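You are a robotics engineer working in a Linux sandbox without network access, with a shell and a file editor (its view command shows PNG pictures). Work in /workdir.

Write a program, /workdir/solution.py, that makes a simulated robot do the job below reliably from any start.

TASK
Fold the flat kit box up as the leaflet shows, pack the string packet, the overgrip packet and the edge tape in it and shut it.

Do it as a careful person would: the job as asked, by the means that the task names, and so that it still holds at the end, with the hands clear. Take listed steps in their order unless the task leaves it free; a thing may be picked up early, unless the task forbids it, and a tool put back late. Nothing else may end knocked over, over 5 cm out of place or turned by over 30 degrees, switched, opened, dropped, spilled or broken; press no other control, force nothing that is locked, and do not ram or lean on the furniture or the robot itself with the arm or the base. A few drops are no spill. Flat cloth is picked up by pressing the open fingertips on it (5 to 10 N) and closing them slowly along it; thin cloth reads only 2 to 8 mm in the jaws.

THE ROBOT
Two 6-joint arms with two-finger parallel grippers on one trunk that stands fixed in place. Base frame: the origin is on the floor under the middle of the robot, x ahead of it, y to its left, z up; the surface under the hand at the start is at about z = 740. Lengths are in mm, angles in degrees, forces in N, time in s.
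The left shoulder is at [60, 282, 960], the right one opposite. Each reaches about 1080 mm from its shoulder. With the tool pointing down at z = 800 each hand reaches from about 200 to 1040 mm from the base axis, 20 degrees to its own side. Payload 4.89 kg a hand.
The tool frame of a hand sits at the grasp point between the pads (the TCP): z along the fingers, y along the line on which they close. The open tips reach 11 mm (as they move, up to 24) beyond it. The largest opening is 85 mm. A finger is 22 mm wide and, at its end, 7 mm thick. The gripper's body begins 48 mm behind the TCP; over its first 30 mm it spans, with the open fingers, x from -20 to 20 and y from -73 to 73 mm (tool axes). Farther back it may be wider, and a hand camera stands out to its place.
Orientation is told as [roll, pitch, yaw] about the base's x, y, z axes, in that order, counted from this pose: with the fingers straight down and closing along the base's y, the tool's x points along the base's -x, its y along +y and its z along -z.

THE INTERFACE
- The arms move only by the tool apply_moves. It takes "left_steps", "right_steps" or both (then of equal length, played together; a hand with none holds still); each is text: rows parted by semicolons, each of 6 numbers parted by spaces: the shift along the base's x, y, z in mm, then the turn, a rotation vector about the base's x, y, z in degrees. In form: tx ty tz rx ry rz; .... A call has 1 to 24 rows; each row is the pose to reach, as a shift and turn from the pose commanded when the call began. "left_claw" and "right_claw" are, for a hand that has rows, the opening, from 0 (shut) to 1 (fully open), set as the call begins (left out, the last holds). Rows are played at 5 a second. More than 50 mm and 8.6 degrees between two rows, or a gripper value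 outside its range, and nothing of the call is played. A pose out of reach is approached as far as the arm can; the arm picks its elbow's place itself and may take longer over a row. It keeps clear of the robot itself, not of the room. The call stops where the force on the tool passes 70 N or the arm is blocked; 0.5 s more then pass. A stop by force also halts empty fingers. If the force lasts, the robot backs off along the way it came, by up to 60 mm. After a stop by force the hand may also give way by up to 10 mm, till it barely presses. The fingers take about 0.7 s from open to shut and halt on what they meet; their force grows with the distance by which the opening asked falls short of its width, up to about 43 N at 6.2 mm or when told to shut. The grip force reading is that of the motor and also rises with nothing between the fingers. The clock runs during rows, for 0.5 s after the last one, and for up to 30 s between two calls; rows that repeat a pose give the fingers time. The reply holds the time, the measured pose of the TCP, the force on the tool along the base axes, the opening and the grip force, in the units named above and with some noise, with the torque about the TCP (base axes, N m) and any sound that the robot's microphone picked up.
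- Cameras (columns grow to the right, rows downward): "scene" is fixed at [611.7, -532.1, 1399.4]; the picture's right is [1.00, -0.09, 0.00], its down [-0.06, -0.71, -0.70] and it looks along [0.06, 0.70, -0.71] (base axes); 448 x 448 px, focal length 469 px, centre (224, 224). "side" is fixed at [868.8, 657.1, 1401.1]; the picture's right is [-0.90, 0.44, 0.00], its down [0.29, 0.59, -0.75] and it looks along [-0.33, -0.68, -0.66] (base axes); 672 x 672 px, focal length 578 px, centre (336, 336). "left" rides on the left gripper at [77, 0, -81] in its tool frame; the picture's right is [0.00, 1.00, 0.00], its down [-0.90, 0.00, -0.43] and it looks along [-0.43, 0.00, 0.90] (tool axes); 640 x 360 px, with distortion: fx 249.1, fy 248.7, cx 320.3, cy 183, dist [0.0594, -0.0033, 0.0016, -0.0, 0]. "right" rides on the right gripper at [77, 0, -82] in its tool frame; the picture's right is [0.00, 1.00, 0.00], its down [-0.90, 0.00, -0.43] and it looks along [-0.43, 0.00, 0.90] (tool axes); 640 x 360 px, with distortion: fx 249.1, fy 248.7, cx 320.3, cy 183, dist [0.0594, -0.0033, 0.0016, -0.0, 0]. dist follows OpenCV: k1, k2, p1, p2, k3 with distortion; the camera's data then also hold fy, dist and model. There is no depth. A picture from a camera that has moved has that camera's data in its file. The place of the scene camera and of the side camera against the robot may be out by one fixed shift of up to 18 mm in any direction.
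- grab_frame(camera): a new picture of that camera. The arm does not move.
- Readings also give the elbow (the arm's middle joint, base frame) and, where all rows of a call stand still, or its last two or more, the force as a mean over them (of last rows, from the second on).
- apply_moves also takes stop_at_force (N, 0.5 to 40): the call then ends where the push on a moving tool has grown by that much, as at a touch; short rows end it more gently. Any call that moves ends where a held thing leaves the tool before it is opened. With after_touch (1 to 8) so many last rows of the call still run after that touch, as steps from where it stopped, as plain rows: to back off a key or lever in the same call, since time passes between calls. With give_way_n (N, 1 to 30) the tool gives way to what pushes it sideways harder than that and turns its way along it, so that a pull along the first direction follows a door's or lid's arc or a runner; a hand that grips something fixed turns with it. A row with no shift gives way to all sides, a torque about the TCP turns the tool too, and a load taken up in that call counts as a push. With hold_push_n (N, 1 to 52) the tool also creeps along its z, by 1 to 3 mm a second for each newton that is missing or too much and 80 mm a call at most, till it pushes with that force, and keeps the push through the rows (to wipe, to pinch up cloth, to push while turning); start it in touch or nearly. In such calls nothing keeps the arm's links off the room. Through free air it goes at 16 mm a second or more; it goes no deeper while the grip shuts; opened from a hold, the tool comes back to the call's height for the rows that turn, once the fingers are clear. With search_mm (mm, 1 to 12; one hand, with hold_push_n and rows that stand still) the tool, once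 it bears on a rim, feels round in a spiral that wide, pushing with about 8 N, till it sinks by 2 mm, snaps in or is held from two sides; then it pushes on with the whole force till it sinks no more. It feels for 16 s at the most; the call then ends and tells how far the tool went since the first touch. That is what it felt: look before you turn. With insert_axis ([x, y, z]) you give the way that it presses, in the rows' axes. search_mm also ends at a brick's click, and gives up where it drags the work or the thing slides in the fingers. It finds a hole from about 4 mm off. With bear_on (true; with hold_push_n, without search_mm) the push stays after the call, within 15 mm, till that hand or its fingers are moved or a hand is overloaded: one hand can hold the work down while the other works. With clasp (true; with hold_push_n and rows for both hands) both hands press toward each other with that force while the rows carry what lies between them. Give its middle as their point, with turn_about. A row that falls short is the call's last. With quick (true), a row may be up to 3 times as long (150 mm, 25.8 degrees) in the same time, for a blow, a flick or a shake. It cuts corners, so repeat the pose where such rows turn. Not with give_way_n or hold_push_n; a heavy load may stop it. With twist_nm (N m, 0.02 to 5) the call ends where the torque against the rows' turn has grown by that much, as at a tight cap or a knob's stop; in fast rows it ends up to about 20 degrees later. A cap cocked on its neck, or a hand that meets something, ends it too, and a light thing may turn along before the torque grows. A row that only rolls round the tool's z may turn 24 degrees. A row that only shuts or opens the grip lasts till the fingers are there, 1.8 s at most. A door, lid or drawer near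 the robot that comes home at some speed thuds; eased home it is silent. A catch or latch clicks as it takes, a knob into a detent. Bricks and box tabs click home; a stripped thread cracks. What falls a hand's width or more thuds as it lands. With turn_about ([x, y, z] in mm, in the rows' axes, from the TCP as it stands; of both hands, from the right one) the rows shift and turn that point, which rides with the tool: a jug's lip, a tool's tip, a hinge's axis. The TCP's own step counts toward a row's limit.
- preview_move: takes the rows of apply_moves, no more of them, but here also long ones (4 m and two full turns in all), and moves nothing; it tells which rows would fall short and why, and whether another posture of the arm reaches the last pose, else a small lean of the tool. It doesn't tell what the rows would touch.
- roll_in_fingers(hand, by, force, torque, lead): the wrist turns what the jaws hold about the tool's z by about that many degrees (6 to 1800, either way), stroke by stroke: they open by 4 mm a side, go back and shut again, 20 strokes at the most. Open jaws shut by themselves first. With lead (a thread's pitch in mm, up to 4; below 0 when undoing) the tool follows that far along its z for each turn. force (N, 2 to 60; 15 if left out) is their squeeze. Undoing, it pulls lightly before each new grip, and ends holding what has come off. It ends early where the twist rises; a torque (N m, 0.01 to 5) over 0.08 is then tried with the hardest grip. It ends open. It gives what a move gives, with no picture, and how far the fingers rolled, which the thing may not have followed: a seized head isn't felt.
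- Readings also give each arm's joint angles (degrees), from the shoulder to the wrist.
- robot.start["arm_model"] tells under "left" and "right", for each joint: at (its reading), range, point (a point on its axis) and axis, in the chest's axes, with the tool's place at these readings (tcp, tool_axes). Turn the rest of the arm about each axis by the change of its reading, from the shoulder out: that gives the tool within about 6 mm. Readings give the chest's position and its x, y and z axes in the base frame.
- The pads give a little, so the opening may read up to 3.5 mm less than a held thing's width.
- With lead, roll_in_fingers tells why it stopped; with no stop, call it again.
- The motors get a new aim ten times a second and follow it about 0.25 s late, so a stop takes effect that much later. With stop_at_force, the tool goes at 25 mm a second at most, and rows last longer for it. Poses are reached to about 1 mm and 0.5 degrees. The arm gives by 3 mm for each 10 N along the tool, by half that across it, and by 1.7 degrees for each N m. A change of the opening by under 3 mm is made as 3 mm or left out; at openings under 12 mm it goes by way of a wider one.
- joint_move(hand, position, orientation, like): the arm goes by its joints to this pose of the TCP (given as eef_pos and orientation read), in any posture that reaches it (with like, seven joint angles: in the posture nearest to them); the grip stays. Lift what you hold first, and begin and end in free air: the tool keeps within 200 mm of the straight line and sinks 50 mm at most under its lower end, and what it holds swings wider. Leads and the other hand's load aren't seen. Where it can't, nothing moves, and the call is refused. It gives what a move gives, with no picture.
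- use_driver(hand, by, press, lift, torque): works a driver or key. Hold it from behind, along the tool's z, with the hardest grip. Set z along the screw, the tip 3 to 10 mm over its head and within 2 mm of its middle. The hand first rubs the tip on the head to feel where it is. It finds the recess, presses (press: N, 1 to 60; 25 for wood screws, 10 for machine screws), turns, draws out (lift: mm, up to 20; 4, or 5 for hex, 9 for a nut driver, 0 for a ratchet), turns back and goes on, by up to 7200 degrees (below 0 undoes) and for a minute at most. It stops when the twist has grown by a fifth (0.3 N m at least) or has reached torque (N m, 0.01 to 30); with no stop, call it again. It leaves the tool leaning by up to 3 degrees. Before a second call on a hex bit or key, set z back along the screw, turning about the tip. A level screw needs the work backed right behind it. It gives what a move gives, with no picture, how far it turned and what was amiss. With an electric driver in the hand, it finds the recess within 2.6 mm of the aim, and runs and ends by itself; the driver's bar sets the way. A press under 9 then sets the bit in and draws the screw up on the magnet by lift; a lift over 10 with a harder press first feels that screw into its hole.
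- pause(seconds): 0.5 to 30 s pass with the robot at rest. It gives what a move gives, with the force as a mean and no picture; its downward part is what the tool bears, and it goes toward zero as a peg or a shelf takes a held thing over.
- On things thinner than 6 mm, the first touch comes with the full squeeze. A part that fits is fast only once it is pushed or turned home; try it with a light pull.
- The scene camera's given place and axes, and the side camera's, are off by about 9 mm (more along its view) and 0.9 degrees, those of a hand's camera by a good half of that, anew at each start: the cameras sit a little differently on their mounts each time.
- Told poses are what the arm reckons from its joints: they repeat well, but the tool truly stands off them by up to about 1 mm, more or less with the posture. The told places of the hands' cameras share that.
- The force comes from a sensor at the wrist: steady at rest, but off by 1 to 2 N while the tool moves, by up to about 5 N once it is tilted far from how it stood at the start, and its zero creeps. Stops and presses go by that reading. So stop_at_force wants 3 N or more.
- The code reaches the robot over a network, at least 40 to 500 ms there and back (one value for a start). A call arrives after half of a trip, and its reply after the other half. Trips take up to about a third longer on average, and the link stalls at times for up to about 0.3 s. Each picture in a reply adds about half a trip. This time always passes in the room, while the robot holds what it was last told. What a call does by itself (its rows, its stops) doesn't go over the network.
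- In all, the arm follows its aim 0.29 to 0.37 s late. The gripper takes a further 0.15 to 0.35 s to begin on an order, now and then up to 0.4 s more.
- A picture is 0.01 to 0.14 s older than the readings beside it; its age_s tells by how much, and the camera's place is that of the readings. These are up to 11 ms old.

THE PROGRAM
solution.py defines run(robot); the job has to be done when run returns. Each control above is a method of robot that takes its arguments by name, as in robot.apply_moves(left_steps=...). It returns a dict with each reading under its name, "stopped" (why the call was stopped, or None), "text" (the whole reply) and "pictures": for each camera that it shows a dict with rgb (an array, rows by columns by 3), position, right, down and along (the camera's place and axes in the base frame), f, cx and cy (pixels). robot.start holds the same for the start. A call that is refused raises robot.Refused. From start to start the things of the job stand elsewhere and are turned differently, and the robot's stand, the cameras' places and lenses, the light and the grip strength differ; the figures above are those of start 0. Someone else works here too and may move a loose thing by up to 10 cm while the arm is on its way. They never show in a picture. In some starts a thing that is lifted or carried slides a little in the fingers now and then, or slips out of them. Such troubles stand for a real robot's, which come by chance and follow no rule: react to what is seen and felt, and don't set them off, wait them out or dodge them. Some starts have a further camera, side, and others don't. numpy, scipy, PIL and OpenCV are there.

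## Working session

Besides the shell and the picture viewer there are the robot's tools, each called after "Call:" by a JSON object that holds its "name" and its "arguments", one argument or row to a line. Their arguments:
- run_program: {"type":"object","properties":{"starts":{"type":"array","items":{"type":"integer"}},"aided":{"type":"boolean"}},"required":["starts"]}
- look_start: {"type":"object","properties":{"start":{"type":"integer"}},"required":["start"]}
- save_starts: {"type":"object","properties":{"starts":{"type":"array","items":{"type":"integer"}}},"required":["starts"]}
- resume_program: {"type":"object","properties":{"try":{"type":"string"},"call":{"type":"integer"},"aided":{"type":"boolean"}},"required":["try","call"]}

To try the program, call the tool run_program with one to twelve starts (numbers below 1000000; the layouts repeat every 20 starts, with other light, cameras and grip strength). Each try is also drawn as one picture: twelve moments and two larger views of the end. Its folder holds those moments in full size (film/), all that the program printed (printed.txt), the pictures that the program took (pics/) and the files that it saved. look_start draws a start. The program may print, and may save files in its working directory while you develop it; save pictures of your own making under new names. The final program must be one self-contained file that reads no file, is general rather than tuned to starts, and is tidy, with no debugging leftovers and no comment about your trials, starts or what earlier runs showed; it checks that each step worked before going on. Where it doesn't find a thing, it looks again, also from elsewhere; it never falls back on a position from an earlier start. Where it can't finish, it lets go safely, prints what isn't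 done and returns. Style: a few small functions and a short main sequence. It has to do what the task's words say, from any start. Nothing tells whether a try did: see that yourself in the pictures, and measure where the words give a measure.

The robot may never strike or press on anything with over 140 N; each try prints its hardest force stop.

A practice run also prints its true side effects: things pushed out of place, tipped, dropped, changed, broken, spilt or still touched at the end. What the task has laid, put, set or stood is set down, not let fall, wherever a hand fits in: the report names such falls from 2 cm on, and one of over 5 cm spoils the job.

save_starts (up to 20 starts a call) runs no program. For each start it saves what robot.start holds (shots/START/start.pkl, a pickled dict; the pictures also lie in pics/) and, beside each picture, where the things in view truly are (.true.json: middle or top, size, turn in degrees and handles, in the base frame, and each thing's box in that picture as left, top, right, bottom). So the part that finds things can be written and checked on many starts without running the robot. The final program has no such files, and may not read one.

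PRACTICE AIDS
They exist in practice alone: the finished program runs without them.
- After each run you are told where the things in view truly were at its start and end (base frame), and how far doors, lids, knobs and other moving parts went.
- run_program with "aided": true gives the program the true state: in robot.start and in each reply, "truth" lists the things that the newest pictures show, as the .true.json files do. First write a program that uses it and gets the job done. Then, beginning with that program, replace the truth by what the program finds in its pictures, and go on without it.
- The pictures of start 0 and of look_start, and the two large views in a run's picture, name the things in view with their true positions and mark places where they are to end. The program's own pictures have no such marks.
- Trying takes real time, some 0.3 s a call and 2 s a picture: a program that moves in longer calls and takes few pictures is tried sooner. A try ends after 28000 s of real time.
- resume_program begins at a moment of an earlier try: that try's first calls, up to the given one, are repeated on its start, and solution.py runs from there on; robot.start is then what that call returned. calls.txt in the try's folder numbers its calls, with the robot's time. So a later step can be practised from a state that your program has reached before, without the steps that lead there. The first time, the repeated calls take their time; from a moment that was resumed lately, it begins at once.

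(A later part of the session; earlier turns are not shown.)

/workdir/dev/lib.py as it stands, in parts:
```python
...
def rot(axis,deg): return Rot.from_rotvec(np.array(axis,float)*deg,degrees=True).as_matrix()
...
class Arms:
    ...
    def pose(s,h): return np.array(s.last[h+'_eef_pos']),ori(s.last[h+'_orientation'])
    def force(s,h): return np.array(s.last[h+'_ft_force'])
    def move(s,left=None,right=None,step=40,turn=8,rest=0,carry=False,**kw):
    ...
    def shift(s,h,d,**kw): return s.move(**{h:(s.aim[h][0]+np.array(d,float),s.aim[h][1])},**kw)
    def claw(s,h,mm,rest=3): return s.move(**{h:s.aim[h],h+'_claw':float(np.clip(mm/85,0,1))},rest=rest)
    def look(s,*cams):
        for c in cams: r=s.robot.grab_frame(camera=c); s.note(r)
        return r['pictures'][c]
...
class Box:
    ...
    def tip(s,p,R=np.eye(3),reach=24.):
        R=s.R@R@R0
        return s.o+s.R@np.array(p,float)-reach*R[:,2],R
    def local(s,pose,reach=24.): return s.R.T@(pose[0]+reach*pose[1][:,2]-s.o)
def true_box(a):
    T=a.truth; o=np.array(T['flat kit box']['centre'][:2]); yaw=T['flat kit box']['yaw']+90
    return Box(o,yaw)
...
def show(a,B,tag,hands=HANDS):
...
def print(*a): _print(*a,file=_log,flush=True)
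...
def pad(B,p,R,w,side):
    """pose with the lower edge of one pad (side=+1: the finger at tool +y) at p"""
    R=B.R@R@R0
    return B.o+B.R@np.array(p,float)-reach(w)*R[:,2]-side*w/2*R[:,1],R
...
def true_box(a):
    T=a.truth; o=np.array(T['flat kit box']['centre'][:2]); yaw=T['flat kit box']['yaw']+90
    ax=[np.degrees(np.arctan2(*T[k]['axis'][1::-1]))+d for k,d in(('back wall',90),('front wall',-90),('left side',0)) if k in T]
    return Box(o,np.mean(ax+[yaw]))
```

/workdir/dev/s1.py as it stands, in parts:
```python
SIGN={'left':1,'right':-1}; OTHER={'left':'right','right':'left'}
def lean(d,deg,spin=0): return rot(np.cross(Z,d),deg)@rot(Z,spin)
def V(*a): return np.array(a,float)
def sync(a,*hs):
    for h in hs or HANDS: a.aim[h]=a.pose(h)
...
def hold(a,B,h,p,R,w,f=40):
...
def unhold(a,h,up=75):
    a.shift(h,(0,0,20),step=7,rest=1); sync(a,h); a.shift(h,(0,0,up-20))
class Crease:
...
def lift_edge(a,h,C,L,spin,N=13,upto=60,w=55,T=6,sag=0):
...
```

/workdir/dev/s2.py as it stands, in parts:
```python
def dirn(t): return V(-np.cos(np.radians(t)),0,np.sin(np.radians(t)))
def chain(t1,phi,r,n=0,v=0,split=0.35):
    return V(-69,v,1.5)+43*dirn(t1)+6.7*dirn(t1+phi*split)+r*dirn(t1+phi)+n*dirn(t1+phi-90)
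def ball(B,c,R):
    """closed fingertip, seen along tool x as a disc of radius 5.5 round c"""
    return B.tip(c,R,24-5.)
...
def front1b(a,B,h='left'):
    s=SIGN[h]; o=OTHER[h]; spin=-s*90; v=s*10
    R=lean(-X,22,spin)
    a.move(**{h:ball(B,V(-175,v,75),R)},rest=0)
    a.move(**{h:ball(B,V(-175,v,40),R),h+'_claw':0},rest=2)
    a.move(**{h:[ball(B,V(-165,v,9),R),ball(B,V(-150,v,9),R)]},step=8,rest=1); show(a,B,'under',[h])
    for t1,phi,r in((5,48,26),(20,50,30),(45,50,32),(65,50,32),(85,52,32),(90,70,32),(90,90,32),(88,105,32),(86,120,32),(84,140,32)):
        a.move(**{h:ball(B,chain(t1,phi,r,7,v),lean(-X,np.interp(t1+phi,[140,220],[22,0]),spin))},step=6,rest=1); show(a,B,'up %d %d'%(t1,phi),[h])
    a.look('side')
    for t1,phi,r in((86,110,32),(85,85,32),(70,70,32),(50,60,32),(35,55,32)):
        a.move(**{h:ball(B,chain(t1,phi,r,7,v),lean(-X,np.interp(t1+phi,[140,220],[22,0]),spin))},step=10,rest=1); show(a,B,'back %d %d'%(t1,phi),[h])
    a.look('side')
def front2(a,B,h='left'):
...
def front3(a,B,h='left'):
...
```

Call:
{"name": "resume_program", "arguments": {
  "try": "runs/011_start0",
  "call": 96,
  "aided": true
}}

```text
start 0: the program ran to its end; ended at 360 s after 70 calls; force stops 0; side effects: none; picture: runs/017_start0/film.png
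truly, at the start (base frame, mm): flat kit box middle [560.0, 107.0, 741.0], turned -99.0 degrees; string packet middle [609.0, 364.0, 748.0], turned -127.0 degrees; flat kit box inside top [562.0, 107.0, 743.0], turned -99.0 degrees; overgrip packet middle [600.0, -195.0, 749.0], turned -121.0 degrees; edge tape middle [686.0, -179.0, 749.0], turned -91.0 degrees; flat kit box left side middle [580.0, 224.0, 741.0], turned to 0.0 degrees (shut 90.0, open 0.0); flat kit box left back ear middle [669.0, 209.0, 741.0], turned to 0.0 degrees (shut 90.0, open 0.0); flat kit box left front ear middle [488.0, 239.0, 741.0], turned to -0.0 degrees (shut 90.0, open 0.0); flat kit box left lid wing middle [755.0, 185.0, 741.0], turned to 0.0 degrees (shut 90.0, open 0.0); flat kit box back wall middle [650.0, 92.0, 741.0], turned to -0.0 degrees (shut 90.0, open 0.0); flat kit box front wall middle [471.0, 122.0, 741.0], turned to -0.0 degrees (shut 90.0, open 0.0); flat kit box wall top middle [446.0, 126.0, 741.0], turned to -0.0 degrees (shut 90.0, open 0.0); flat kit box right side middle [541.0, -9.0, 741.0], turned to 0.0 degrees (shut 90.0, open 0.0); flat kit box lid middle [734.0, 78.0, 741.0], turned to 0.0 degrees (shut 90.0, open 0.0); flat kit box right back ear middle [630.0, -24.0, 741.0], turned to 0.0 degrees (shut 90.0, open 0.0); flat kit box inner wall middle [422.0, 130.0, 741.0], turned to 0.0 degrees (shut 90.0, open 0.0)
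truly, at the end (base frame, mm): flat kit box middle [560.0, 93.0, 742.0], turned -101.0 degrees; string packet middle [609.0, 364.0, 748.0], turned -127.0 degrees; flat kit box inside top [562.0, 93.0, 743.0], turned -101.0 degrees; overgrip packet middle [600.0, -195.0, 749.0], turned -121.0 degrees; edge tape middle [686.0, -179.0, 749.0], turned -91.0 degrees; flat kit box left front ear middle [509.0, 180.0, 769.0], turned to 88.2 degrees (shut 90.0, open 0.0); flat kit box right front ear middle [480.0, 32.0, 768.0], turned to 88.2 degrees (shut 90.0, open 0.0); flat kit box left side middle [579.0, 193.0, 763.0], turned to 75.5 degrees (shut 90.0, open 0.0); flat kit box front wall middle [471.0, 110.0, 743.0], turned to 5.1 degrees (shut 90.0, open 0.0); flat kit box right side middle [541.0, -7.0, 763.0], turned to 77.2 degrees (shut 90.0, open 0.0); flat kit box inner wall middle [429.0, 118.0, 761.0], turned to 33.8 degrees (shut 90.0, open 0.0); flat kit box wall top middle [446.0, 115.0, 746.0], turned to 5.6 degrees (shut 90.0, open 0.0); flat kit box left back ear middle [640.0, 157.0, 768.0], turned to 87.6 degrees (shut 90.0, open 0.0); flat kit box right back ear middle [610.0, 4.0, 768.0], turned to 89.4 degrees (shut 90.0, open 0.0); flat kit box back wall middle [649.0, 76.0, 742.0], turned to -0.2 degrees (shut 90.0, open 0.0); flat kit box lid middle [733.0, 59.0, 742.0], turned to 0.1 degrees (shut 90.0, open 0.0)
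truly, parts that move: flat kit box left side turns from 90 (shut) to 0 (open) degrees: 0 at the start, 0 to 77.4 on the way, 75.5 at the end; flat kit box left back ear turns from 90 (shut) to 0 (open) degrees: 0 at the start, 0 to 87.8 on the way, 87.6 at the end; flat kit box left front ear turns from 90 (shut) to 0 (open) degrees: -0 at the start, -0 to 94.1 on the way, 88.2 at the end; flat kit box left lid wing turns from 90 (shut) to 0 (open) degrees: 0 at the start, 0 to 0 on the way, 0 at the end; flat kit box back wall turns from 90 (shut) to 0 (open) degrees: -0 at the start, -0.4 to 0.2 on the way, -0.2 at the end; flat kit box front wall turns from 90 (shut) to 0 (open) degrees: -0 at the start, -0.2 to 12.5 on the way, 5.1 at the end; flat kit box wall top turns from 90 (shut) to 0 (open) degrees: -0 at the start, -0 to 15.2 on the way, 5.6 at the end; flat kit box right side turns from 90 (shut) to 0 (open) degrees: 0 at the start, 0 to 92.1 on the way, 77.2 at the end
```

```bash
cd /workdir; ./lg;  ./crop 017 'pics/*side.png' 300 290 490 480 400 4
```

```text
runs/017_start0
[559. 109. 740.] -9.807730965277877
edge r 39.5 meas 43.4 z -0.6 t258 l (-130.6 -0.1 -2.1) F(-11.3 2.1 5.2) | LS=77.3 RS=77.1 LFE=88.1 RFE=90.1 LBE=87.8 RBE=89.5 [560.0, 109.0, 741.0] -100.0 
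lift 15 Fr 9.0 Ft -3.1 t261 l (-130.0 -0.0 4.0) F(-9.3 1.9 -0.3) | FW=2.7 WT=2.7 IW=2.5 
lift 28 Fr 10.1 Ft -4.8 t263 l (-127.1 0.2 10.7) F(-11.0 0.1 0.9) | FW=3.7 WT=7.4 IW=7 [562.0, 109.0, 741.0] -100.0 
lift 90 Fr 9.7 Ft -5.7 t266 l (-94.7 0.1 27.6) F(-5.5 1.4 10.1) | FW=-0.2 WT=15.2 IW=69.7 [563.0, 109.0, 741.0] -100.0 
let go t269 l (-108.0 -0.0 47.0) F(1.1 -0.3 -0.4) | WT=5.9 IW=33.8 
under t275 l (-149.0 10.2 4.6) F(-1.3 -0.4 -0.7) | WT=7.7 IW=36.8 
up 5 48 t277 l (-137.9 9.8 19.4) F(-1.2 -0.1 -2.2) | FW=8.4 WT=10.8 IW=44.2 
up 20 50 t279 l (-130.5 10.1 40.9) F(-1.9 -0.2 -1.8) | FW=12.5 WT=14 IW=53.2 
up 45 50 t282 l (-105.1 9.8 65.5) F(0.1 0.0 -0.8) | FW=5 WT=5.6 IW=33.9 
up 65 50 t284 l (-79.7 9.8 74.3) F(0.1 0.1 -0.3) |  
up 85 52 t286 l (-51.2 9.5 73.2) F(0.3 -0.2 -0.2) |  
up 90 70 t288 l (-37.5 10.0 63.6) F(-0.0 0.1 -0.5) |  
up 90 90 t290 l (-33.6 10.0 52.5) F(-0.2 -0.1 -0.7) |  
up 88 105 t291 l (-34.0 9.4 44.2) F(-0.2 0.1 -0.2) |  
up 86 120 t293 l (-36.2 9.6 37.0) F(0.1 0.4 0.3) |  
up 84 140 t294 l (-41.6 10.1 27.4) F(0.4 0.1 0.0) |  
back 86 110 t297 l (-35.1 9.6 42.2) F(-0.2 0.7 -0.4) |  
back 85 85 t299 l (-37.8 9.9 57.5) F(0.8 -0.2 -0.8) |  
back 70 70 t301 l (-61.2 9.8 69.2) F(1.2 0.3 -0.1) |  
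back 50 60 t303 l (-92.4 9.5 67.8) F(0.9 -0.0 -0.6) |  
back 35 55 t305 l (-113.0 9.9 58.2) F(0.9 -0.1 -0.4) |  
roll 55 70 t311 l (-100.5 45.3 57.7) F(0.1 0.2 -0.4) |  
roll 70 74 t313 l (-79.5 44.6 55.3) F(0.5 -0.0 -0.4) |  
roll 85 78 t315 l (-58.5 45.1 48.9) F(0.2 -0.4 -0.5) |  
roll 90 90 t317 l (-53.9 44.9 38.5) F(0.2 -0.2 -0.7) |  
roll 105 w42.5 f0.0 t319 l (-54.7 44.5 33.7) F(0.2 0.0 -0.3) |  
roll 120 w37.5 f0.0 t321 l (-55.1 45.3 28.7) F(0.3 0.4 -0.1) |  
roll 135 w31.6 f0.0 t323 l (-56.7 44.5 24.2) F(0.3 0.4 -0.4) |  
roll 150 w24.5 f0.1 t324 l (-59.2 45.5 21.2) F(0.4 0.1 0.1) |  
roll 162 w18.3 f0.0 t326 l (-61.8 44.8 19.1) F(0.4 -0.2 -0.1) |  
roll 172 w14.3 f0.0 t328 l (-64.1 44.7 17.6) F(1.1 0.2 0.1) |  
sq w10.5 f0.1 t330 l (-64.1 45.0 11.6) F(-0.5 0.3 -0.1) |  
unheld t335 l (-63.8 45.0 11.3) F(-0.2 0.2 0.0) r (45.2 -10.4 88.9) F(-0.4 0.4 -0.4) | LFE=90.6 [561.0, 109.0, 741.0] -100.0 
press 54 w10.5 f0.0 t339 l (-63.8 45.1 11.3) F(-0.1 0.4 0.1) r (-64.2 -54.6 54.2) F(-0.1 0.3 0.5) |  
[]
press 50 w10.5 f0.1 t341 l (-63.7 45.1 11.3) F(-0.0 0.2 0.3) r (-64.2 -54.7 50.2) F(-0.1 0.1 0.6) |  
[]
press 47 w10.5 f0.1 t342 l (-63.8 45.1 11.3) F(-0.1 0.4 0.4) r (-64.1 -54.8 47.6) F(-0.1 1.0 2.3) | LS=76.3 RS=80.6 LFE=91.5 [560.0, 106.0, 742.0] -99.0 
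[]
press 44 w10.5 f0.0 t344 l (-63.8 45.1 11.3) F(-0.4 0.2 0.1) r (-64.2 -54.7 44.8) F(0.0 0.9 1.5) | RS=84.6 LFE=92.7 [560.0, 103.0, 742.0] -99.0 
[]
press 41 w10.5 f0.4 t346 l (-63.8 45.1 11.3) F(-0.1 0.3 -0.2) r (-64.3 -55.0 41.5) F(-0.1 1.4 2.2) | RS=88.9 RFE=89.1 [559.0, 99.0, 742.0] -99.0 
[]
press 38 w10.5 f0.3 t347 l (-63.8 45.1 11.3) F(-0.2 0.2 -0.3) r (-64.2 -54.9 38.9) F(-0.2 1.1 2.1) | RS=92.1 LFE=94.1 [559.0, 97.0, 742.0] -99.0 
[]
press 35 w10.5 f0.1 t349 l (-63.8 45.0 11.3) F(-0.4 0.3 0.1) r (-63.6 -54.6 37.6) F(0.4 0.6 6.9) |  
[]
shut w2.8 t352 l (-64.1 44.9 11.6) F(-0.3 0.8 0.1) r (-63.7 -54.5 37.4) F(0.5 -0.2 6.9) | LFE=91.2 [560.0, 94.0, 742.0] -101.0 
[]
open w24.8 t355 l (-64.1 44.9 11.7) F(-0.1 0.3 0.0) r (-63.7 -54.4 37.4) F(0.6 0.4 6.7) | LFE=88.2 
[]
away t359 l (-64.6 45.0 81.8) F(0.1 0.6 -0.4) r (-63.7 -55.1 85.1) F(-0.1 0.3 -0.2) | RS=77.2 [560.0, 93.0, 742.0] -101.0 
['128_side.png', '129_side.png', '163_side.png', '170_side.png', '177_side.png', '186_side.png', '199_side.png', '205_side.png']
```

```bash
cd /workdir; grep -n " 26[6-9]\.\| 27[0-3]\." runs/017_start0/calls.txt; python - <<'E'
s=open('dev/s2.py').read()
old=s[s.index("    for t1,phi,r in((5,48,26)"):s.index("    a.look('side')\n    for t1,phi,r in((86,110")]
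new='''    for psi,d in((13,68),(25,62),(45,60),(70,62),(95,66)):
        a.move(**{h:ball(B,V(-69,v,1.5)+d*dirn(psi),R)},step=6,rest=1); show(a,B,'up %d'%psi,[h])
    for t1,phi,r in((88,70,28),(90,90,31),(88,105,32),(86,120,32),(84,140,32)):
        a.move(**{h:ball(B,chain(t1,phi,r,7,v),lean(-X,np.interp(t1+phi,[140,220],[22,0]),spin))},step=6,rest=1); show(a,B,'up %d %d'%(t1,phi),[h])
'''
s=s.replace(old,new)
open('dev/s2.py','w').write(s)
E
cat > dev/e5.py <<'E'
def run(robot):
    a=Arms(robot); a.look('side'); B=Box((560,109),-9.8)
    front1b(a,B); B=true_box(a); front2(a,B); front3(a,B)
E
./mk s1 s2 e5
```

```text
113:113 268.6 s apply_moves
114:114 270.2 s apply_moves
115:115 272.4 s apply_moves
```

Call:
{"name": "resume_program", "arguments": {
  "try": "runs/017_start0",
  "call": 113,
  "aided": true
}}

```text
start 0: the program ran to its end; ended at 365 s after 55 calls; force stops 0; side effects: none; picture: runs/018_start0/film.png
truly, at the start (base frame, mm): flat kit box middle [560.0, 107.0, 741.0], turned -99.0 degrees; string packet middle [609.0, 364.0, 748.0], turned -127.0 degrees; flat kit box inside top [562.0, 107.0, 743.0], turned -99.0 degrees; overgrip packet middle [600.0, -195.0, 749.0], turned -121.0 degrees; edge tape middle [686.0, -179.0, 749.0], turned -91.0 degrees; flat kit box left side middle [580.0, 224.0, 741.0], turned to 0.0 degrees (shut 90.0, open 0.0); flat kit box left back ear middle [669.0, 209.0, 741.0], turned to 0.0 degrees (shut 90.0, open 0.0); flat kit box left front ear middle [488.0, 239.0, 741.0], turned to -0.0 degrees (shut 90.0, open 0.0); flat kit box left lid wing middle [755.0, 185.0, 741.0], turned to 0.0 degrees (shut 90.0, open 0.0); flat kit box back wall middle [650.0, 92.0, 741.0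], turned to -0.0 degrees (shut 90.0, open 0.0); flat kit box front wall middle [471.0, 122.0, 741.0], turned to -0.0 degrees (shut 90.0, open 0.0); flat kit box wall top middle [446.0, 126.0, 741.0], turned to -0.0 degrees (shut 90.0, open 0.0); flat kit box right side middle [541.0, -9.0, 741.0], turned to 0.0 degrees (shut 90.0, open 0.0); flat kit box lid middle [734.0, 78.0, 741.0], turned to 0.0 degrees (shut 90.0, open 0.0); flat kit box right back ear middle [630.0, -24.0, 741.0], turned to 0.0 degrees (shut 90.0, open 0.0); flat kit box inner wall middle [422.0, 130.0, 741.0], turned to 0.0 degrees (shut 90.0, open 0.0)
truly, at the end (base frame, mm): flat kit box middle [562.0, 107.0, 742.0], turned -100.0 degrees; string packet middle [609.0, 364.0, 748.0], turned -127.0 degrees; flat kit box inside top [564.0, 107.0, 743.0], turned -100.0 degrees; overgrip packet middle [600.0, -195.0, 749.0], turned -121.0 degrees; edge tape middle [686.0, -179.0, 749.0], turned -91.0 degrees; flat kit box wall top middle [497.0, 119.0, 785.0], turned to 82.2 degrees (shut 90.0, open 0.0); flat kit box right front ear middle [485.0, 50.0, 764.0], turned to 89.5 degrees (shut 90.0, open 0.0); flat kit box left front ear middle [510.0, 188.0, 764.0], turned to 89.5 degrees (shut 90.0, open 0.0); flat kit box inner wall middle [501.0, 118.0, 764.0], turned to 96.8 degrees (shut 90.0, open 0.0); flat kit box front wall middle [494.0, 120.0, 763.0], turned to 89.4 degrees (shut 90.0, open 0.0); flat kit box right side middle [545.0, 12.0, 763.0], turned to 88.7 degrees (shut 90.0, open 0.0); flat kit box left side middle [579.0, 203.0, 763.0], turned to 88.8 degrees (shut 90.0, open 0.0); flat kit box right back ear middle [614.0, 24.0, 764.0], turned to 89.4 degrees (shut 90.0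, open 0.0); flat kit box left back ear middle [641.0, 167.0, 764.0], turned to 87.7 degrees (shut 90.0, open 0.0); flat kit box back wall middle [652.0, 91.0, 742.0], turned to -0.3 degrees (shut 90.0, open 0.0); flat kit box lid middle [736.0, 76.0, 741.0], turned to 0.2 degrees (shut 90.0, open 0.0)
truly, parts that move: flat kit box left side turns from 90 (shut) to 0 (open) degrees: 0 at the start, 0 to 88.8 on the way, 88.8 at the end; flat kit box left back ear turns from 90 (shut) to 0 (open) degrees: 0 at the start, 0 to 87.8 on the way, 87.7 at the end; flat kit box left front ear turns from 90 (shut) to 0 (open) degrees: -0 at the start, -0 to 120.6 on the way, 89.5 at the end; flat kit box left lid wing turns from 90 (shut) to 0 (open) degrees: 0 at the start, 0 to 0 on the way, 0 at the end; flat kit box back wall turns from 90 (shut) to 0 (open) degrees: -0 at the start, -0.5 to 0.3 on the way, -0.3 at the end; flat kit box front wall turns from 90 (shut) to 0 (open) degrees: -0 at the start, -0.2 to 96.3 on the way, 89.4 at the end; flat kit box wall top turns from 90 (shut) to 0 (open) degrees: -0 at the start, -0 to 82.2 on the way, 82.2 at the end; flat kit box right side turns from 90 (shut) to 0 (open) degrees: 0 at the start, 0 to 88.7 on the way, 88.7 at the end
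```

```bash
cd /workdir; ./lg;  ./crop 018 'pics/*side.png' 300 290 490 480 400 4
```

```text
runs/018_start0
under t277 l (-147.6 10.1 4.1) F(0.3 0.2 -0.6) | LS=77.3 RS=77.1 LFE=88.1 RFE=90.1 LBE=87.8 RBE=89.5 FW=1.3 WT=8.3 IW=37.8 [563.0, 109.0, 741.0] -100.0 
up 13 t279 l (-134.0 10.4 11.8) F(-2.8 0.8 0.3) | FW=3.3 WT=12.5 IW=52.6 
up 25 t281 l (-124.4 10.6 22.4) F(-3.0 -1.0 -1.7) | FW=12.9 WT=16.3 IW=59.5 
up 45 t283 l (-110.3 10.2 38.9) F(-3.6 1.5 -1.1) | FW=34.4 IW=56.3 
up 70 t285 l (-89.1 10.2 54.8) F(-2.4 -0.1 -1.3) | FW=61.2 WT=12.6 IW=44.3 
up 95 t287 l (-61.4 10.5 62.5) F(-1.5 0.4 0.1) | FW=83 
up 88 70 t289 l (-43.1 10.4 62.7) F(-2.0 0.8 0.8) | LFE=97.3 RFE=97.2 FW=91.9 IW=47.7 
up 90 90 t291 l (-34.0 9.8 53.3) F(-1.7 0.7 3.7) | LS=76 LFE=117.2 RFE=117.6 FW=95.3 WT=18.6 IW=61.4 
up 88 105 t293 l (-32.9 9.8 50.5) F(-4.3 -0.4 15.6) | RS=75.7 LFE=119.1 RFE=123.8 FW=96.3 WT=20 IW=63.6 
up 86 120 t294 l (-32.8 9.9 49.9) F(-1.2 0.6 31.4) | LFE=120 WT=21.1 
up 84 140 t296 l (-33.1 9.9 49.2) F(6.8 3.3 49.3) | LS=77.7 RS=77.4 IW=65.9 
back 86 110 t298 l (-33.9 9.7 49.1) F(0.7 -0.4 13.5) | FW=95.1 IW=67.4 
back 85 85 t299 l (-38.2 10.4 58.4) F(0.5 -0.2 2.1) | LFE=98.1 RFE=97.8 FW=92 WT=16.5 IW=56.4 
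back 70 70 t301 l (-61.5 10.0 70.0) F(0.1 0.0 0.6) | LFE=88.2 RFE=90.1 FW=76.4 WT=12.2 IW=45 
back 50 60 t303 l (-92.2 10.1 68.1) F(0.5 -0.3 -0.5) | FW=57.9 WT=9.5 IW=37.6 
back 35 55 t305 l (-113.1 10.0 58.6) F(1.2 -0.2 -0.3) | FW=54.5 IW=36.3 
roll 55 70 t311 l (-99.9 45.0 58.4) F(-0.7 0.5 0.6) | FW=68.9 IW=39.4 
roll 70 74 t313 l (-78.6 45.4 56.2) F(-0.5 -0.2 -0.3) | FW=84.1 WT=10.9 IW=42.1 
roll 85 78 t315 l (-58.1 45.5 49.8) F(-1.8 0.2 0.5) | LFE=102.2 RFE=101.9 FW=92.8 WT=14.6 IW=50.7 
roll 90 90 t317 l (-53.5 45.0 40.3) F(-1.8 -0.0 2.9) | LS=76.7 LFE=108.8 RFE=109.2 FW=94.1 WT=18.8 IW=62.1 
roll 105 w42.8 f4.4 t319 l (-51.8 45.0 39.8) F(2.4 1.1 10.7) | LFE=109.7 RFE=111.5 IW=67.3 
roll 120 w38.8 f8.2 t321 l (-50.7 45.0 40.0) F(4.6 -0.2 22.6) | LS=78 IW=70.8 
roll 135 w35.6 f23.6 t324 l (-51.3 44.8 39.8) F(3.5 1.2 33.6) | LS=79.3 RS=79.5 LFE=108.1 RFE=110 WT=12.8 IW=81.7 
roll 150 w34.4 f37.3 t325 l (-52.0 45.0 39.8) F(3.6 0.9 39.2) | LS=80.5 RS=80.8 LFE=106.8 RFE=108.8 FW=92.8 WT=9.5 IW=88.5 
roll 162 w32.5 f36.8 t327 l (-53.6 44.9 39.2) F(5.6 2.0 45.3) | LS=82.5 RS=83.1 LFE=104.1 RFE=106.3 WT=6 IW=97.9 
roll 172 w16.4 f13.8 t332 l (-63.1 45.0 20.5) F(-1.0 1.5 5.9) | LS=86.6 RS=86.6 LFE=89.9 RFE=89.9 FW=90.5 WT=35.8 IW=124.7 
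sq w12.4 f9.0 t335 l (-65.0 44.4 16.5) F(-5.3 1.3 11.4) | WT=50 IW=122 
unheld t340 l (-64.4 44.4 15.1) F(-0.1 0.3 0.1) r (46.8 -9.3 88.7) F(-0.3 0.1 0.0) | WT=51.7 [564.0, 109.0, 742.0] -100.0 
press 54 w12.1 f6.3 t344 l (-64.4 44.3 15.1) F(-0.2 0.4 0.3) r (-64.0 -54.2 54.3) F(-0.2 0.2 0.6) |  [564.0, 109.0, 741.0] -100.0 
[]
press 50 w10.5 f9.5 t347 l (-64.6 44.3 15.1) F(-0.9 0.0 -0.1) r (-63.7 -54.2 51.0) F(0.6 0.4 2.5) | LS=87.6 RS=87.6 WT=56.2 IW=121.1 [564.0, 108.0, 742.0] -100.0 
[]
press 47 w9.9 f7.9 t348 l (-64.7 44.2 15.1) F(-1.0 0.2 -0.3) r (-63.5 -54.1 50.6) F(1.4 0.1 7.3) | WT=57.8 
[]
press 44 w9.6 f6.8 t350 l (-64.9 44.3 15.1) F(-0.8 0.7 0.0) r (-63.3 -54.4 50.2) F(-0.8 -1.4 13.6) | WT=59.6 IW=119.6 
[]
press 41 w9.3 f6.8 t352 l (-64.8 44.3 15.0) F(-1.1 0.6 0.3) r (-63.3 -54.4 50.0) F(-0.4 -2.1 20.6) | WT=60.8 IW=118.6 
[]
press 38 w9.6 f6.4 t353 l (-64.8 44.3 15.0) F(-0.8 0.9 0.0) r (-62.7 -54.2 49.3) F(0.6 -2.6 25.9) | WT=63.2 IW=116.4 
[]
press 35 w9.6 f6.6 t355 l (-64.8 44.4 15.0) F(-0.5 1.0 -0.3) r (-62.2 -54.2 48.7) F(-0.3 -1.1 29.7) | WT=71.6 IW=108.6 
[]
shut w9.6 t357 l (-64.9 44.5 15.0) F(-2.4 0.9 0.0) r (-62.3 -54.2 48.4) F(0.6 -3.0 29.2) | LS=88.5 RS=88.5 WT=75.2 IW=105.2 
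[]
open w25.1 t360 l (-65.0 44.4 14.8) F(0.1 0.0 0.0) r (-62.2 -54.0 47.9) F(0.7 -2.4 28.1) | WT=82.2 IW=96.8  heard: click, click
['heard: click, click']
away t364 l (-64.3 44.2 84.8) F(0.0 0.4 -0.5) r (-64.4 -54.9 84.9) F(-0.1 0.4 -0.1) | FW=89.4 [562.0, 107.0, 742.0] -100.0 
['149_side.png', '165_side.png', '172_side.png', '179_side.png', '189_side.png', '202_side.png', '208_side.png']
```

```bash
cd /workdir
cat > dev/s2.py <<'E'
def dirn(t): return V(-np.cos(np.radians(t)),0,np.sin(np.radians(t)))
def chain(t1,phi,r,n=0,v=0,split=0.25):
    return V(-69,v,1.5)+43*dirn(t1)+6.7*dirn(t1+phi*split)+r*dirn(t1+phi)+n*dirn(t1+phi-90)
def ball(B,c,R):
    """closed fingertip, seen along tool x as a disc of radius 5.5 round c"""
    return B.tip(c,R,24-5.)
def front1(a,B,h='left'):
    s=SIGN[h]; o=OTHER[h]; spin=-s*90
    a.move(**{h:B.tip((-160,s*60,110))})
    hold(a,B,o,(48,-s*10,3),lean(-s*Y,15,s*90),32,35)
    C=Crease(B,(-114.5,0,1.5),-X)
    lift_edge(a,h,C,44,spin,N=13,upto=90,sag=0.01)
def front1b(a,B,h='left'):
    s=SIGN[h]; o=OTHER[h]; spin=-s*90; v=s*10
    R=lean(-X,22,spin)
    def arc(psi,d): return ball(B,V(-69,v,1.5)+d*dirn(psi),R)
    a.move(**{h:ball(B,V(-175,v,75),R)},rest=0)
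    a.move(**{h:ball(B,V(-175,v,40),R),h+'_claw':0},rest=2)
    a.move(**{h:[ball(B,V(-165,v,9),R),ball(B,V(-150,v,9),R)]+[arc(*p) for p in((13,68),(25,62),(45,60),(70,62),(93,65))]},step=7,rest=1); show(a,B,'up',[h])
    a.move(**{h:[arc(*p) for p in((75,70),(55,85),(48,105))]},step=12,rest=1); show(a,B,'back',[h])
def front2(a,B,h='left'):
    s=SIGN[h]; o=OTHER[h]; spin=-s*90; v=s*45
    def inner(t1,phi,w,r=31,off=0):
        D=t1+phi; lam=np.interp(D,[180,225,270],[25,15,0])
        R=lean(-X,lam,spin); y=lean(-X,lam)@X; z=-lean(-X,lam)@Z; n=dirn(D-90)
        p=chain(t1,phi,r,1.5+off,v)
        if -n@y>0: p=p+4*n-3*y+4*z
        return pad(B,p,R,w,np.sign((rot(Z,spin)@Y)@X))
    a.move(**{h:inner(45,45,48,34,off=15),h+'_claw':48/85},step=20,rest=2); sync(a,h)
    for t1,phi,r in((55,50,35),(70,56,36),(78,66,36),(79,80,35),(79,95,34)):
        a.move(**{h:inner(t1,phi,48,r)},step=5,rest=1); show(a,B,'roll %d %d'%(t1,phi),[h])
    a.look('side')
    for t1,phi,w in((80,110,43),(82,125,38),(84,140,31),(86,152,25),(88,163,19),(90,172,14)):
        a.move(**{h:inner(t1,phi,w,31),h+'_claw':w/85},step=3,rest=2); show(a,B,'roll %d w%.1f f%.1f'%(phi,a.last[h+'_width'],a.last[h+'_finger_force']),[h])
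    a.move(**{h:B.tip((-65,v,14),rot(Z,spin)),h+'_claw':11/85},step=3,rest=3); show(a,B,'sq w%.1f f%.1f'%(a.last[h+'_width'],a.last[h+'_finger_force']),[h])
def front3(a,B,h='left'):
    s=SIGN[h]; o=OTHER[h]
    unhold(a,o,85); show(a,B,'unheld')
    R=lean(-s*Y,12,s*90); u=B.local(a.pose(h))[0]+2
    a.move(**{o:B.tip((u,-s*55,85),R),o+'_claw':0},rest=2); sync(a,o)
    for z in (54,42,36,33,30):
        a.move(**{o:B.tip((u,-s*55,z),R)},step=5,rest=2); show(a,B,'press %d w%.1f f%.1f'%(z,a.last[h+'_width'],a.last[h+'_finger_force']))
        if a.force(o)[2]>45: break
    a.claw(h,25); show(a,B,'open w%.1f'%a.last[h+'_width'])
    a.shift(o,(0,0,60),step=10); sync(a); a.shift(h,(0,0,70),step=15); show(a,B,'away'); a.look('side')
E
cat > dev/s3.py <<'E'
def overfold(a,h,C,L,spin,upto=176):
    B=C.B; R=lean(C.e,20,spin); r=L-9
    def at(t,r=r,n=-7): return ball(B,C.at(t,r,n),R)
    a.move(**{h:at(0,L+16,30),h+'_claw':0},rest=2)
    a.move(**{h:[at(0,L+10,7)]+[at(t) for t in(40,55,70,90,110,130,150)]},step=7,rest=1); show(a,B,'over',[h])
    for t in (165,upto):
        a.move(**{h:at(t)},step=7,rest=2); show(a,B,'over %d'%t,[h])
    a.move(**{h:[at(t) for t in(150,125,100,80)]+[at(75,75)]},step=10,rest=2); show(a,B,'rel',[h])
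def wing(a,B,h):
    s=SIGN[h]; o=OTHER[h]
    a.move(**{h:B.tip((150,s*150,110))})
    hold(a,B,o,(180,-s*35,3),lean(-s*Y,20,s*90),50)
    C=Crease(B,(188,s*92,1.5),s*Y)
    lift_edge(a,h,C,34,0,N=13)
    overfold(a,h,C,34,0)
    a.shift(h,(0,0,30)); unhold(a,o)
def flap(a,B,h):
    s=SIGN[h]; o=OTHER[h]
    a.move(**{h:B.tip((200,s*120,110))})
    hold(a,B,o,(165,-s*25,3),lean(-s*Y,15,s*90),32,45)
    C=Crease(B,(240.3,s*20,1.5),X)
    a.move(**{h:B.tip((250,s*60,110),rot(Z,-s*90))})
    lift_edge(a,h,C,34,-s*90,N=15,w=40)
    overfold(a,h,C,34,-s*90)
    a.shift(h,(0,0,30)); unhold(a,o)
E
cat > dev/e5.py <<'E'
def run(robot):
    a=Arms(robot); a.look('side'); B=Box((561,109),-9.8)
    front1b(a,B); B=true_box(a); front2(a,B); front3(a,B)
    for h in HANDS: B=true_box(a); wing(a,B,h); a.look('side')
    B=true_box(a); flap(a,B,'left'); a.look('side')
E
./mk s1 s2 s3 e5
```

```text
(no output)
```

Call:
{"name": "resume_program", "arguments": {
  "try": "runs/017_start0",
  "call": 113,
  "aided": true
}}

```text
start 0: the program ran to its end; ended at 512 s after 113 calls; force stops 0; side effects: none; picture: runs/019_start0/film.png
truly, at the start (base frame, mm): flat kit box middle [560.0, 107.0, 741.0], turned -99.0 degrees; string packet middle [609.0, 364.0, 748.0], turned -127.0 degrees; flat kit box inside top [562.0, 107.0, 743.0], turned -99.0 degrees; overgrip packet middle [600.0, -195.0, 749.0], turned -121.0 degrees; edge tape middle [686.0, -179.0, 749.0], turned -91.0 degrees; flat kit box left side middle [580.0, 224.0, 741.0], turned to 0.0 degrees (shut 90.0, open 0.0); flat kit box left back ear middle [669.0, 209.0, 741.0], turned to 0.0 degrees (shut 90.0, open 0.0); flat kit box left front ear middle [488.0, 239.0, 741.0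], turned to -0.0 degrees (shut 90.0, open 0.0); flat kit box left lid wing middle [755.0, 185.0, 741.0], turned to 0.0 degrees (shut 90.0, open 0.0); flat kit box back wall middle [650.0, 92.0, 741.0], turned to -0.0 degrees (shut 90.0, open 0.0); flat kit box front wall middle [471.0, 122.0, 741.0], turned to -0.0 degrees (shut 90.0, open 0.0); flat kit box wall top middle [446.0, 126.0, 741.0], turned to -0.0 degrees (shut 90.0, open 0.0); flat kit box right side middle [541.0, -9.0, 741.0], turned to 0.0 degrees (shut 90.0, open 0.0); flat kit box lid middle [734.0, 78.0, 741.0], turned to 0.0 degrees (shut 90.0, open 0.0); flat kit box right back ear middle [630.0, -24.0, 741.0], turned to 0.0 degrees (shut 90.0, open 0.0); flat kit box inner wall middle [422.0, 130.0, 741.0], turned to 0.0 degrees (shut 90.0, open 0.0)
truly, at the end (base frame, mm): flat kit box middle [558.0, 104.0, 742.0], turned -104.0 degrees; string packet middle [609.0, 364.0, 748.0], turned -127.0 degrees; flat kit box inside top [560.0, 103.0, 743.0], turned -104.0 degrees; overgrip packet middle [600.0, -195.0, 749.0], turned -121.0 degrees; edge tape middle [686.0, -179.0, 749.0], turned -91.0 degrees; flat kit box lid middle [730.0, 62.0, 742.0], turned to 0.1 degrees (shut 90.0, open 0.0); flat kit box right lid wing middle [711.0, -28.0, 758.0], turned to 91.4 degrees (shut 90.0, open 0.0); flat kit box back wall middle [647.0, 82.0, 742.0], turned to -0.1 degrees (shut 90.0, open 0.0); flat kit box lid flap middle [808.0, 43.0, 746.0], turned to 15.4 degrees (shut 90.0, open 0.0); flat kit box right back ear middle [605.0, 18.0, 763.0], turned to 89.3 degrees (shut 90.0, open 0.0); flat kit box left lid wing middle [754.0, 151.0, 758.0], turned to 90.6 degrees (shut 90.0, open 0.0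); flat kit box left back ear middle [640.0, 158.0, 763.0], turned to 87.6 degrees (shut 90.0, open 0.0); flat kit box right side middle [536.0, 9.0, 763.0], turned to 89.0 degrees (shut 90.0, open 0.0); box leaflet middle [1011.0, 136.0, 873.0], turned -83.0 degrees; flat kit box left side middle [581.0, 198.0, 763.0], turned to 89.0 degrees (shut 90.0, open 0.0); flat kit box wall top middle [494.0, 119.0, 785.0], turned to 89.1 degrees (shut 90.0, open 0.0)
truly, parts that move: flat kit box left side turns from 90 (shut) to 0 (open) degrees: 0 at the start, 0 to 89.1 on the way, 89 at the end; flat kit box left back ear turns from 90 (shut) to 0 (open) degrees: 0 at the start, 0 to 87.8 on the way, 87.6 at the end; flat kit box left front ear turns from 90 (shut) to 0 (open) degrees: -0 at the start, -0 to 92.6 on the way, 89.5 at the end; flat kit box left lid wing turns from 90 (shut) to 0 (open) degrees: 0 at the start, 0 to 167.6 on the way, 90.6 at the end; flat kit box back wall turns from 90 (shut) to 0 (open) degrees: -0 at the start, -0.4 to 0.2 on the way, -0.1 at the end; flat kit box front wall turns from 90 (shut) to 0 (open) degrees: -0 at the start, -0.1 to 90.6 on the way, 89.3 at the end; flat kit box wall top turns from 90 (shut) to 0 (open) degrees: -0 at the start, -0 to 90.3 on the way, 89.1 at the end; flat kit box right side turns from 90 (shut) to 0 (open) degrees: 0 at the start, 0 to 89.1 on the way, 89 at the end
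```

```bash
cd /workdir; ./lg;  ./crop 019 'pics/*side.png' 160 260 500 520 500 3
```

```text
runs/019_start0
up t281 l (-63.0 10.1 61.8) F(-1.9 -0.6 1.3) | LS=77.3 RS=77.1 LFE=88.1 RFE=90.1 LBE=87.8 RBE=89.5 FW=83.4 WT=11.4 IW=42.7 [563.0, 109.0, 741.0] -100.0 
back t284 l (-136.9 9.8 74.2) F(1.0 -0.3 -0.5) | FW=40.6 WT=7.4 IW=34.2 
roll 55 50 t288 l (-113.6 45.0 60.2) F(-0.5 0.4 -0.6) | FW=57.9 WT=8.9 IW=39.7 
roll 70 56 t291 l (-89.4 44.4 63.5) F(-0.9 0.9 -0.6) | FW=74.2 
roll 78 66 t292 l (-73.2 44.9 58.1) F(-1.1 0.2 0.8) | FW=83.2 WT=11.7 IW=46.6 
roll 79 80 t294 l (-64.2 44.8 51.7) F(-0.9 -1.5 1.8) | LFE=89.1 FW=88.1 WT=13.5 IW=52.5 
roll 79 95 t296 l (-62.0 44.8 43.8) F(0.5 -0.8 3.7) | FW=87.1 WT=17 IW=64.8 
roll 110 w43.7 f2.7 t298 l (-61.8 44.8 39.5) F(1.5 0.2 8.1) | RFE=91 FW=83.9 WT=19.2 IW=77.8 
roll 125 w39.1 f6.6 t300 l (-58.2 44.9 37.4) F(5.4 0.9 14.7) | LS=78.9 RS=79.2 LFE=92.6 RFE=94.8 FW=87.8 WT=14.4 IW=86.9 
roll 140 w31.6 f2.6 t302 l (-60.5 44.6 26.8) F(4.2 1.1 4.8) | LS=83.6 RS=83.6 LFE=89.3 RFE=89.3 WT=15.8 IW=113.6 
roll 152 w26.0 f4.8 t304 l (-59.7 44.7 24.5) F(8.4 -2.0 3.3) | FW=89.6 WT=18.5 IW=119.8 
roll 163 w21.7 f14.7 t305 l (-61.0 44.6 23.6) F(8.2 -1.1 6.5) | LS=85.2 RS=85.2 WT=23.6 IW=123.1 [562.0, 109.0, 741.0] -100.0 
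roll 172 w16.1 f12.6 t307 l (-63.7 44.5 21.6) F(5.4 1.8 6.3) | LS=86.4 RS=86.4 WT=36.1 IW=124.4 
sq w12.7 f7.6 t310 l (-65.2 44.6 18.3) F(-3.3 1.1 10.4) | FW=90.6 WT=48.5 IW=122.1 
unheld t315 l (-65.0 44.5 17.5) F(0.3 0.2 0.3) r (47.2 -10.2 88.7) F(-0.2 0.3 0.1) | WT=49.5 [563.0, 109.0, 742.0] -100.0 
press 54 w12.4 f6.5 t320 l (-64.9 44.5 17.5) F(0.2 0.3 -0.1) r (-63.5 -54.4 54.3) F(-0.3 0.1 0.2) | LS=87.4 RS=87.4 
press 42 w12.1 f4.5 t322 l (-65.2 44.5 17.5) F(-0.1 0.9 0.2) r (-61.9 -54.1 50.1) F(0.2 -1.4 16.9) | WT=52.3 IW=120.6 
press 36 w11.2 f2.1 t327 l (-65.0 44.4 17.9) F(-2.8 -0.1 -0.3) r (-60.9 -54.8 41.9) F(2.5 -1.9 16.5) | LS=88.8 RS=88.8 FW=89.6 WT=84 IW=95.6 [560.0, 105.0, 742.0] -104.0 
press 33 w11.2 f1.7 t328 l (-65.0 44.5 17.9) F(-2.2 0.3 -0.6) r (-60.9 -54.8 41.9) F(1.6 -3.0 22.4) |  
press 30 w10.8 f0.8 t330 l (-65.0 44.5 17.9) F(-2.2 0.7 -0.7) r (-60.6 -54.6 41.2) F(1.5 -3.7 27.5) | WT=88.8 IW=91.8 
open w24.8 t332 l (-65.3 44.4 18.1) F(0.0 0.0 0.0) r (-60.6 -54.4 41.1) F(1.3 -3.5 27.0) | WT=90.3 IW=90.3 
away t337 l (-65.8 44.5 87.7) F(0.4 0.2 -0.4) r (-63.2 -55.0 88.3) F(0.1 0.2 -0.3) |  [559.0, 104.0, 742.0] -104.0 
edge r 28.6 meas 33.1 z -0.2 t364 l (187.7 97.5 -1.7) F(-1.6 12.5 0.2) |  
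lift 60 Fr 11.1 Ft -5.7 t371 l (188.3 85.7 16.7) F(-2.4 10.7 6.7) | LW=52 
let go t373 l (187.7 99.0 23.7) F(-0.4 0.2 0.1) | LW=23.5 
over t380 l (188.3 73.3 15.9) F(-0.1 4.6 2.5) | LW=144.9 
over 165 t381 l (188.4 68.6 11.3) F(0.6 3.7 2.7) | LW=157.7 
over 176 t383 l (188.6 66.4 7.5) F(-0.2 3.0 3.6) | LW=167.6 
rel t387 l (188.1 116.3 67.8) F(-0.3 0.4 0.3) | LW=90.7 
edge r 29.4 meas 34.3 z -0.0 t422 r (187.9 -98.8 -1.5) F(-1.3 -12.9 2.6) |  [559.0, 105.0, 742.0] -104.0 
lift 60 Fr 11.0 Ft -6.1 t429 r (188.6 -86.0 17.6) F(-1.4 -10.5 7.3) | RW=53.8 [560.0, 105.0, 742.0] -104.0 
let go t432 r (187.9 -98.3 24.2) F(-0.5 0.3 0.1) | RW=24.9 
over t439 r (188.4 -74.2 16.0) F(0.3 -4.1 1.7) | RW=143.2 [561.0, 105.0, 742.0] -104.0 
over 165 t440 r (188.5 -69.9 11.1) F(-0.1 -3.5 3.3) | RW=158 
over 176 t442 r (188.4 -66.7 7.4) F(-0.2 -3.1 4.2) | RW=170 
rel t446 r (188.1 -117.0 67.1) F(-0.3 0.2 -0.3) | RW=91.4 
edge r 28.4 meas 32.1 z 0.5 t483 l (252.7 20.6 0.7) F(14.3 -0.6 0.1) | FL=2.3 [559.0, 104.0, 742.0] -104.0 
lift 60 Fr 8.1 Ft -6.2 t491 l (239.6 20.7 20.8) F(9.1 0.6 4.2) | FL=53 
let go t493 l (254.6 20.7 26.2) F(-0.3 0.1 -0.5) | FL=23.9 
over t499 l (206.3 20.2 14.9) F(0.1 0.1 0.2) | WT=89.1 FL=15.4 
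over 165 t501 l (202.4 20.5 9.6) F(-0.0 0.5 0.6) |  
over 176 t502 l (200.2 19.7 4.8) F(0.2 0.8 0.5) |  
rel t506 l (251.1 20.2 66.9) F(-0.5 0.1 -0.5) |  
['150_side.png', '164_side.png', '187_side.png', '216_side.png', '245_side.png', '274_side.png']
```

```bash
cd /workdir; ls runs/019_start0/film; sed -n '150,165p;205,230p' runs/019_start0/calls.txt
```

```text
00_266s.png
01_280s.png
02_294s.png
03_327s.png
04_345s.png
05_364s.png
06_383s.png
07_404s.png
08_427s.png
09_474s.png
10_499s.png
11_512s.png
150 345.2 s apply_moves
151 347.1 s apply_moves
152 350.1 s apply_moves
153 351.9 s apply_moves
154 353.4 s apply_moves
155 356.6 s apply_moves
156 358.4 s apply_moves
157 360.3 s apply_moves
158 362.0 s apply_moves
159 363.6 s apply_moves
160 366.0 s apply_moves
161 368.4 s apply_moves
162 370.8 s apply_moves
163 373.4 s apply_moves
164 375.1 s apply_moves
165 379.8 s apply_moves
205 468.2 s apply_moves
206 472.5 s apply_moves
207 474.1 s apply_moves
208 476.2 s apply_moves
209 477.9 s apply_moves
210 479.5 s apply_moves
211 481.5 s apply_moves
212 483.3 s apply_moves
213 485.6 s apply_moves
214 488.1 s apply_moves
215 490.6 s apply_moves
216 492.9 s apply_moves
217 494.7 s apply_moves
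218 499.3 s apply_moves
219 500.9 s apply_moves
220 502.5 s apply_moves
221 506.4 s apply_moves
222 507.5 s apply_moves
223 509.3 s apply_moves
224 510.6 s apply_moves
225 511.8 s apply_moves
226 512.1 s grab_frame
```

View /workdir/pics/t.png

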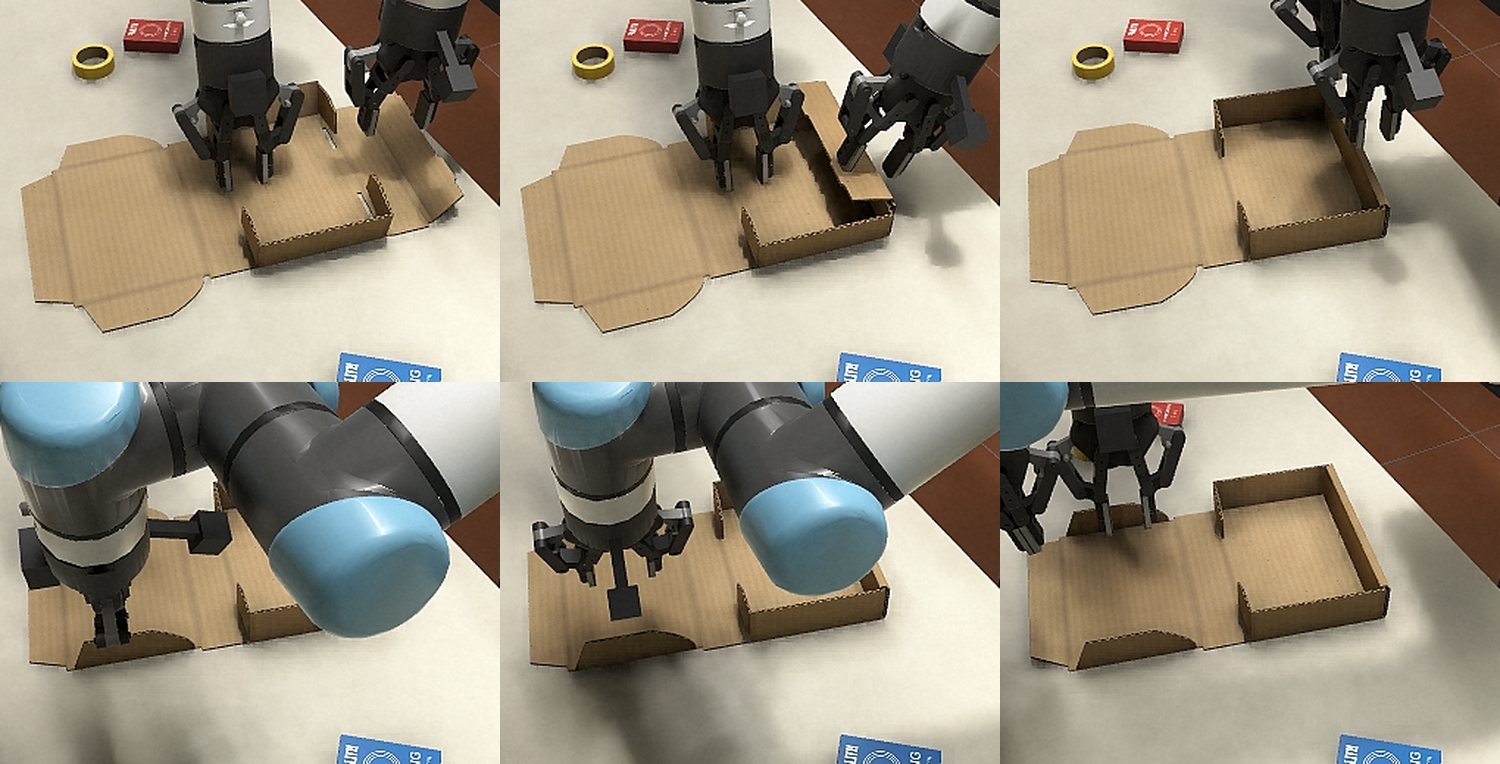

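```bash
cd /workdir; cat > dev/e5.py <<'E'
def run(robot):
    a=Arms(robot); a.look('side'); B=Box((561,105),-14); B=true_box(a); print(B.o,B.yaw); h='left'; L=34
    C=Crease(B,(240.3,20,1.5),X); R=lean(C.e,20,-90); r=L-9
    def at(t,r=r,n=-7): return ball(B,C.at(t,r,n),R)
    show(a,B,'start')
    for p in [at(0,L+10,5),at(0,L+4,5),at(0,L,6),at(0,L-3,8),at(45),at(55),at(70),at(90),at(120),at(150),at(165),at(178)]:
        a.move(**{h:p},step=7,rest=1); show(a,B,'go')
    a.move(**{h:[at(t) for t in(150,125,100,80)]+[at(75,75)]},step=10,rest=2); show(a,B,'rel',[h])
    a.shift(h,(0,0,30)); unhold(a,'right'); a.look('side')
E
./mk s1 s2 s3 e5
```

```text
(no output)
```

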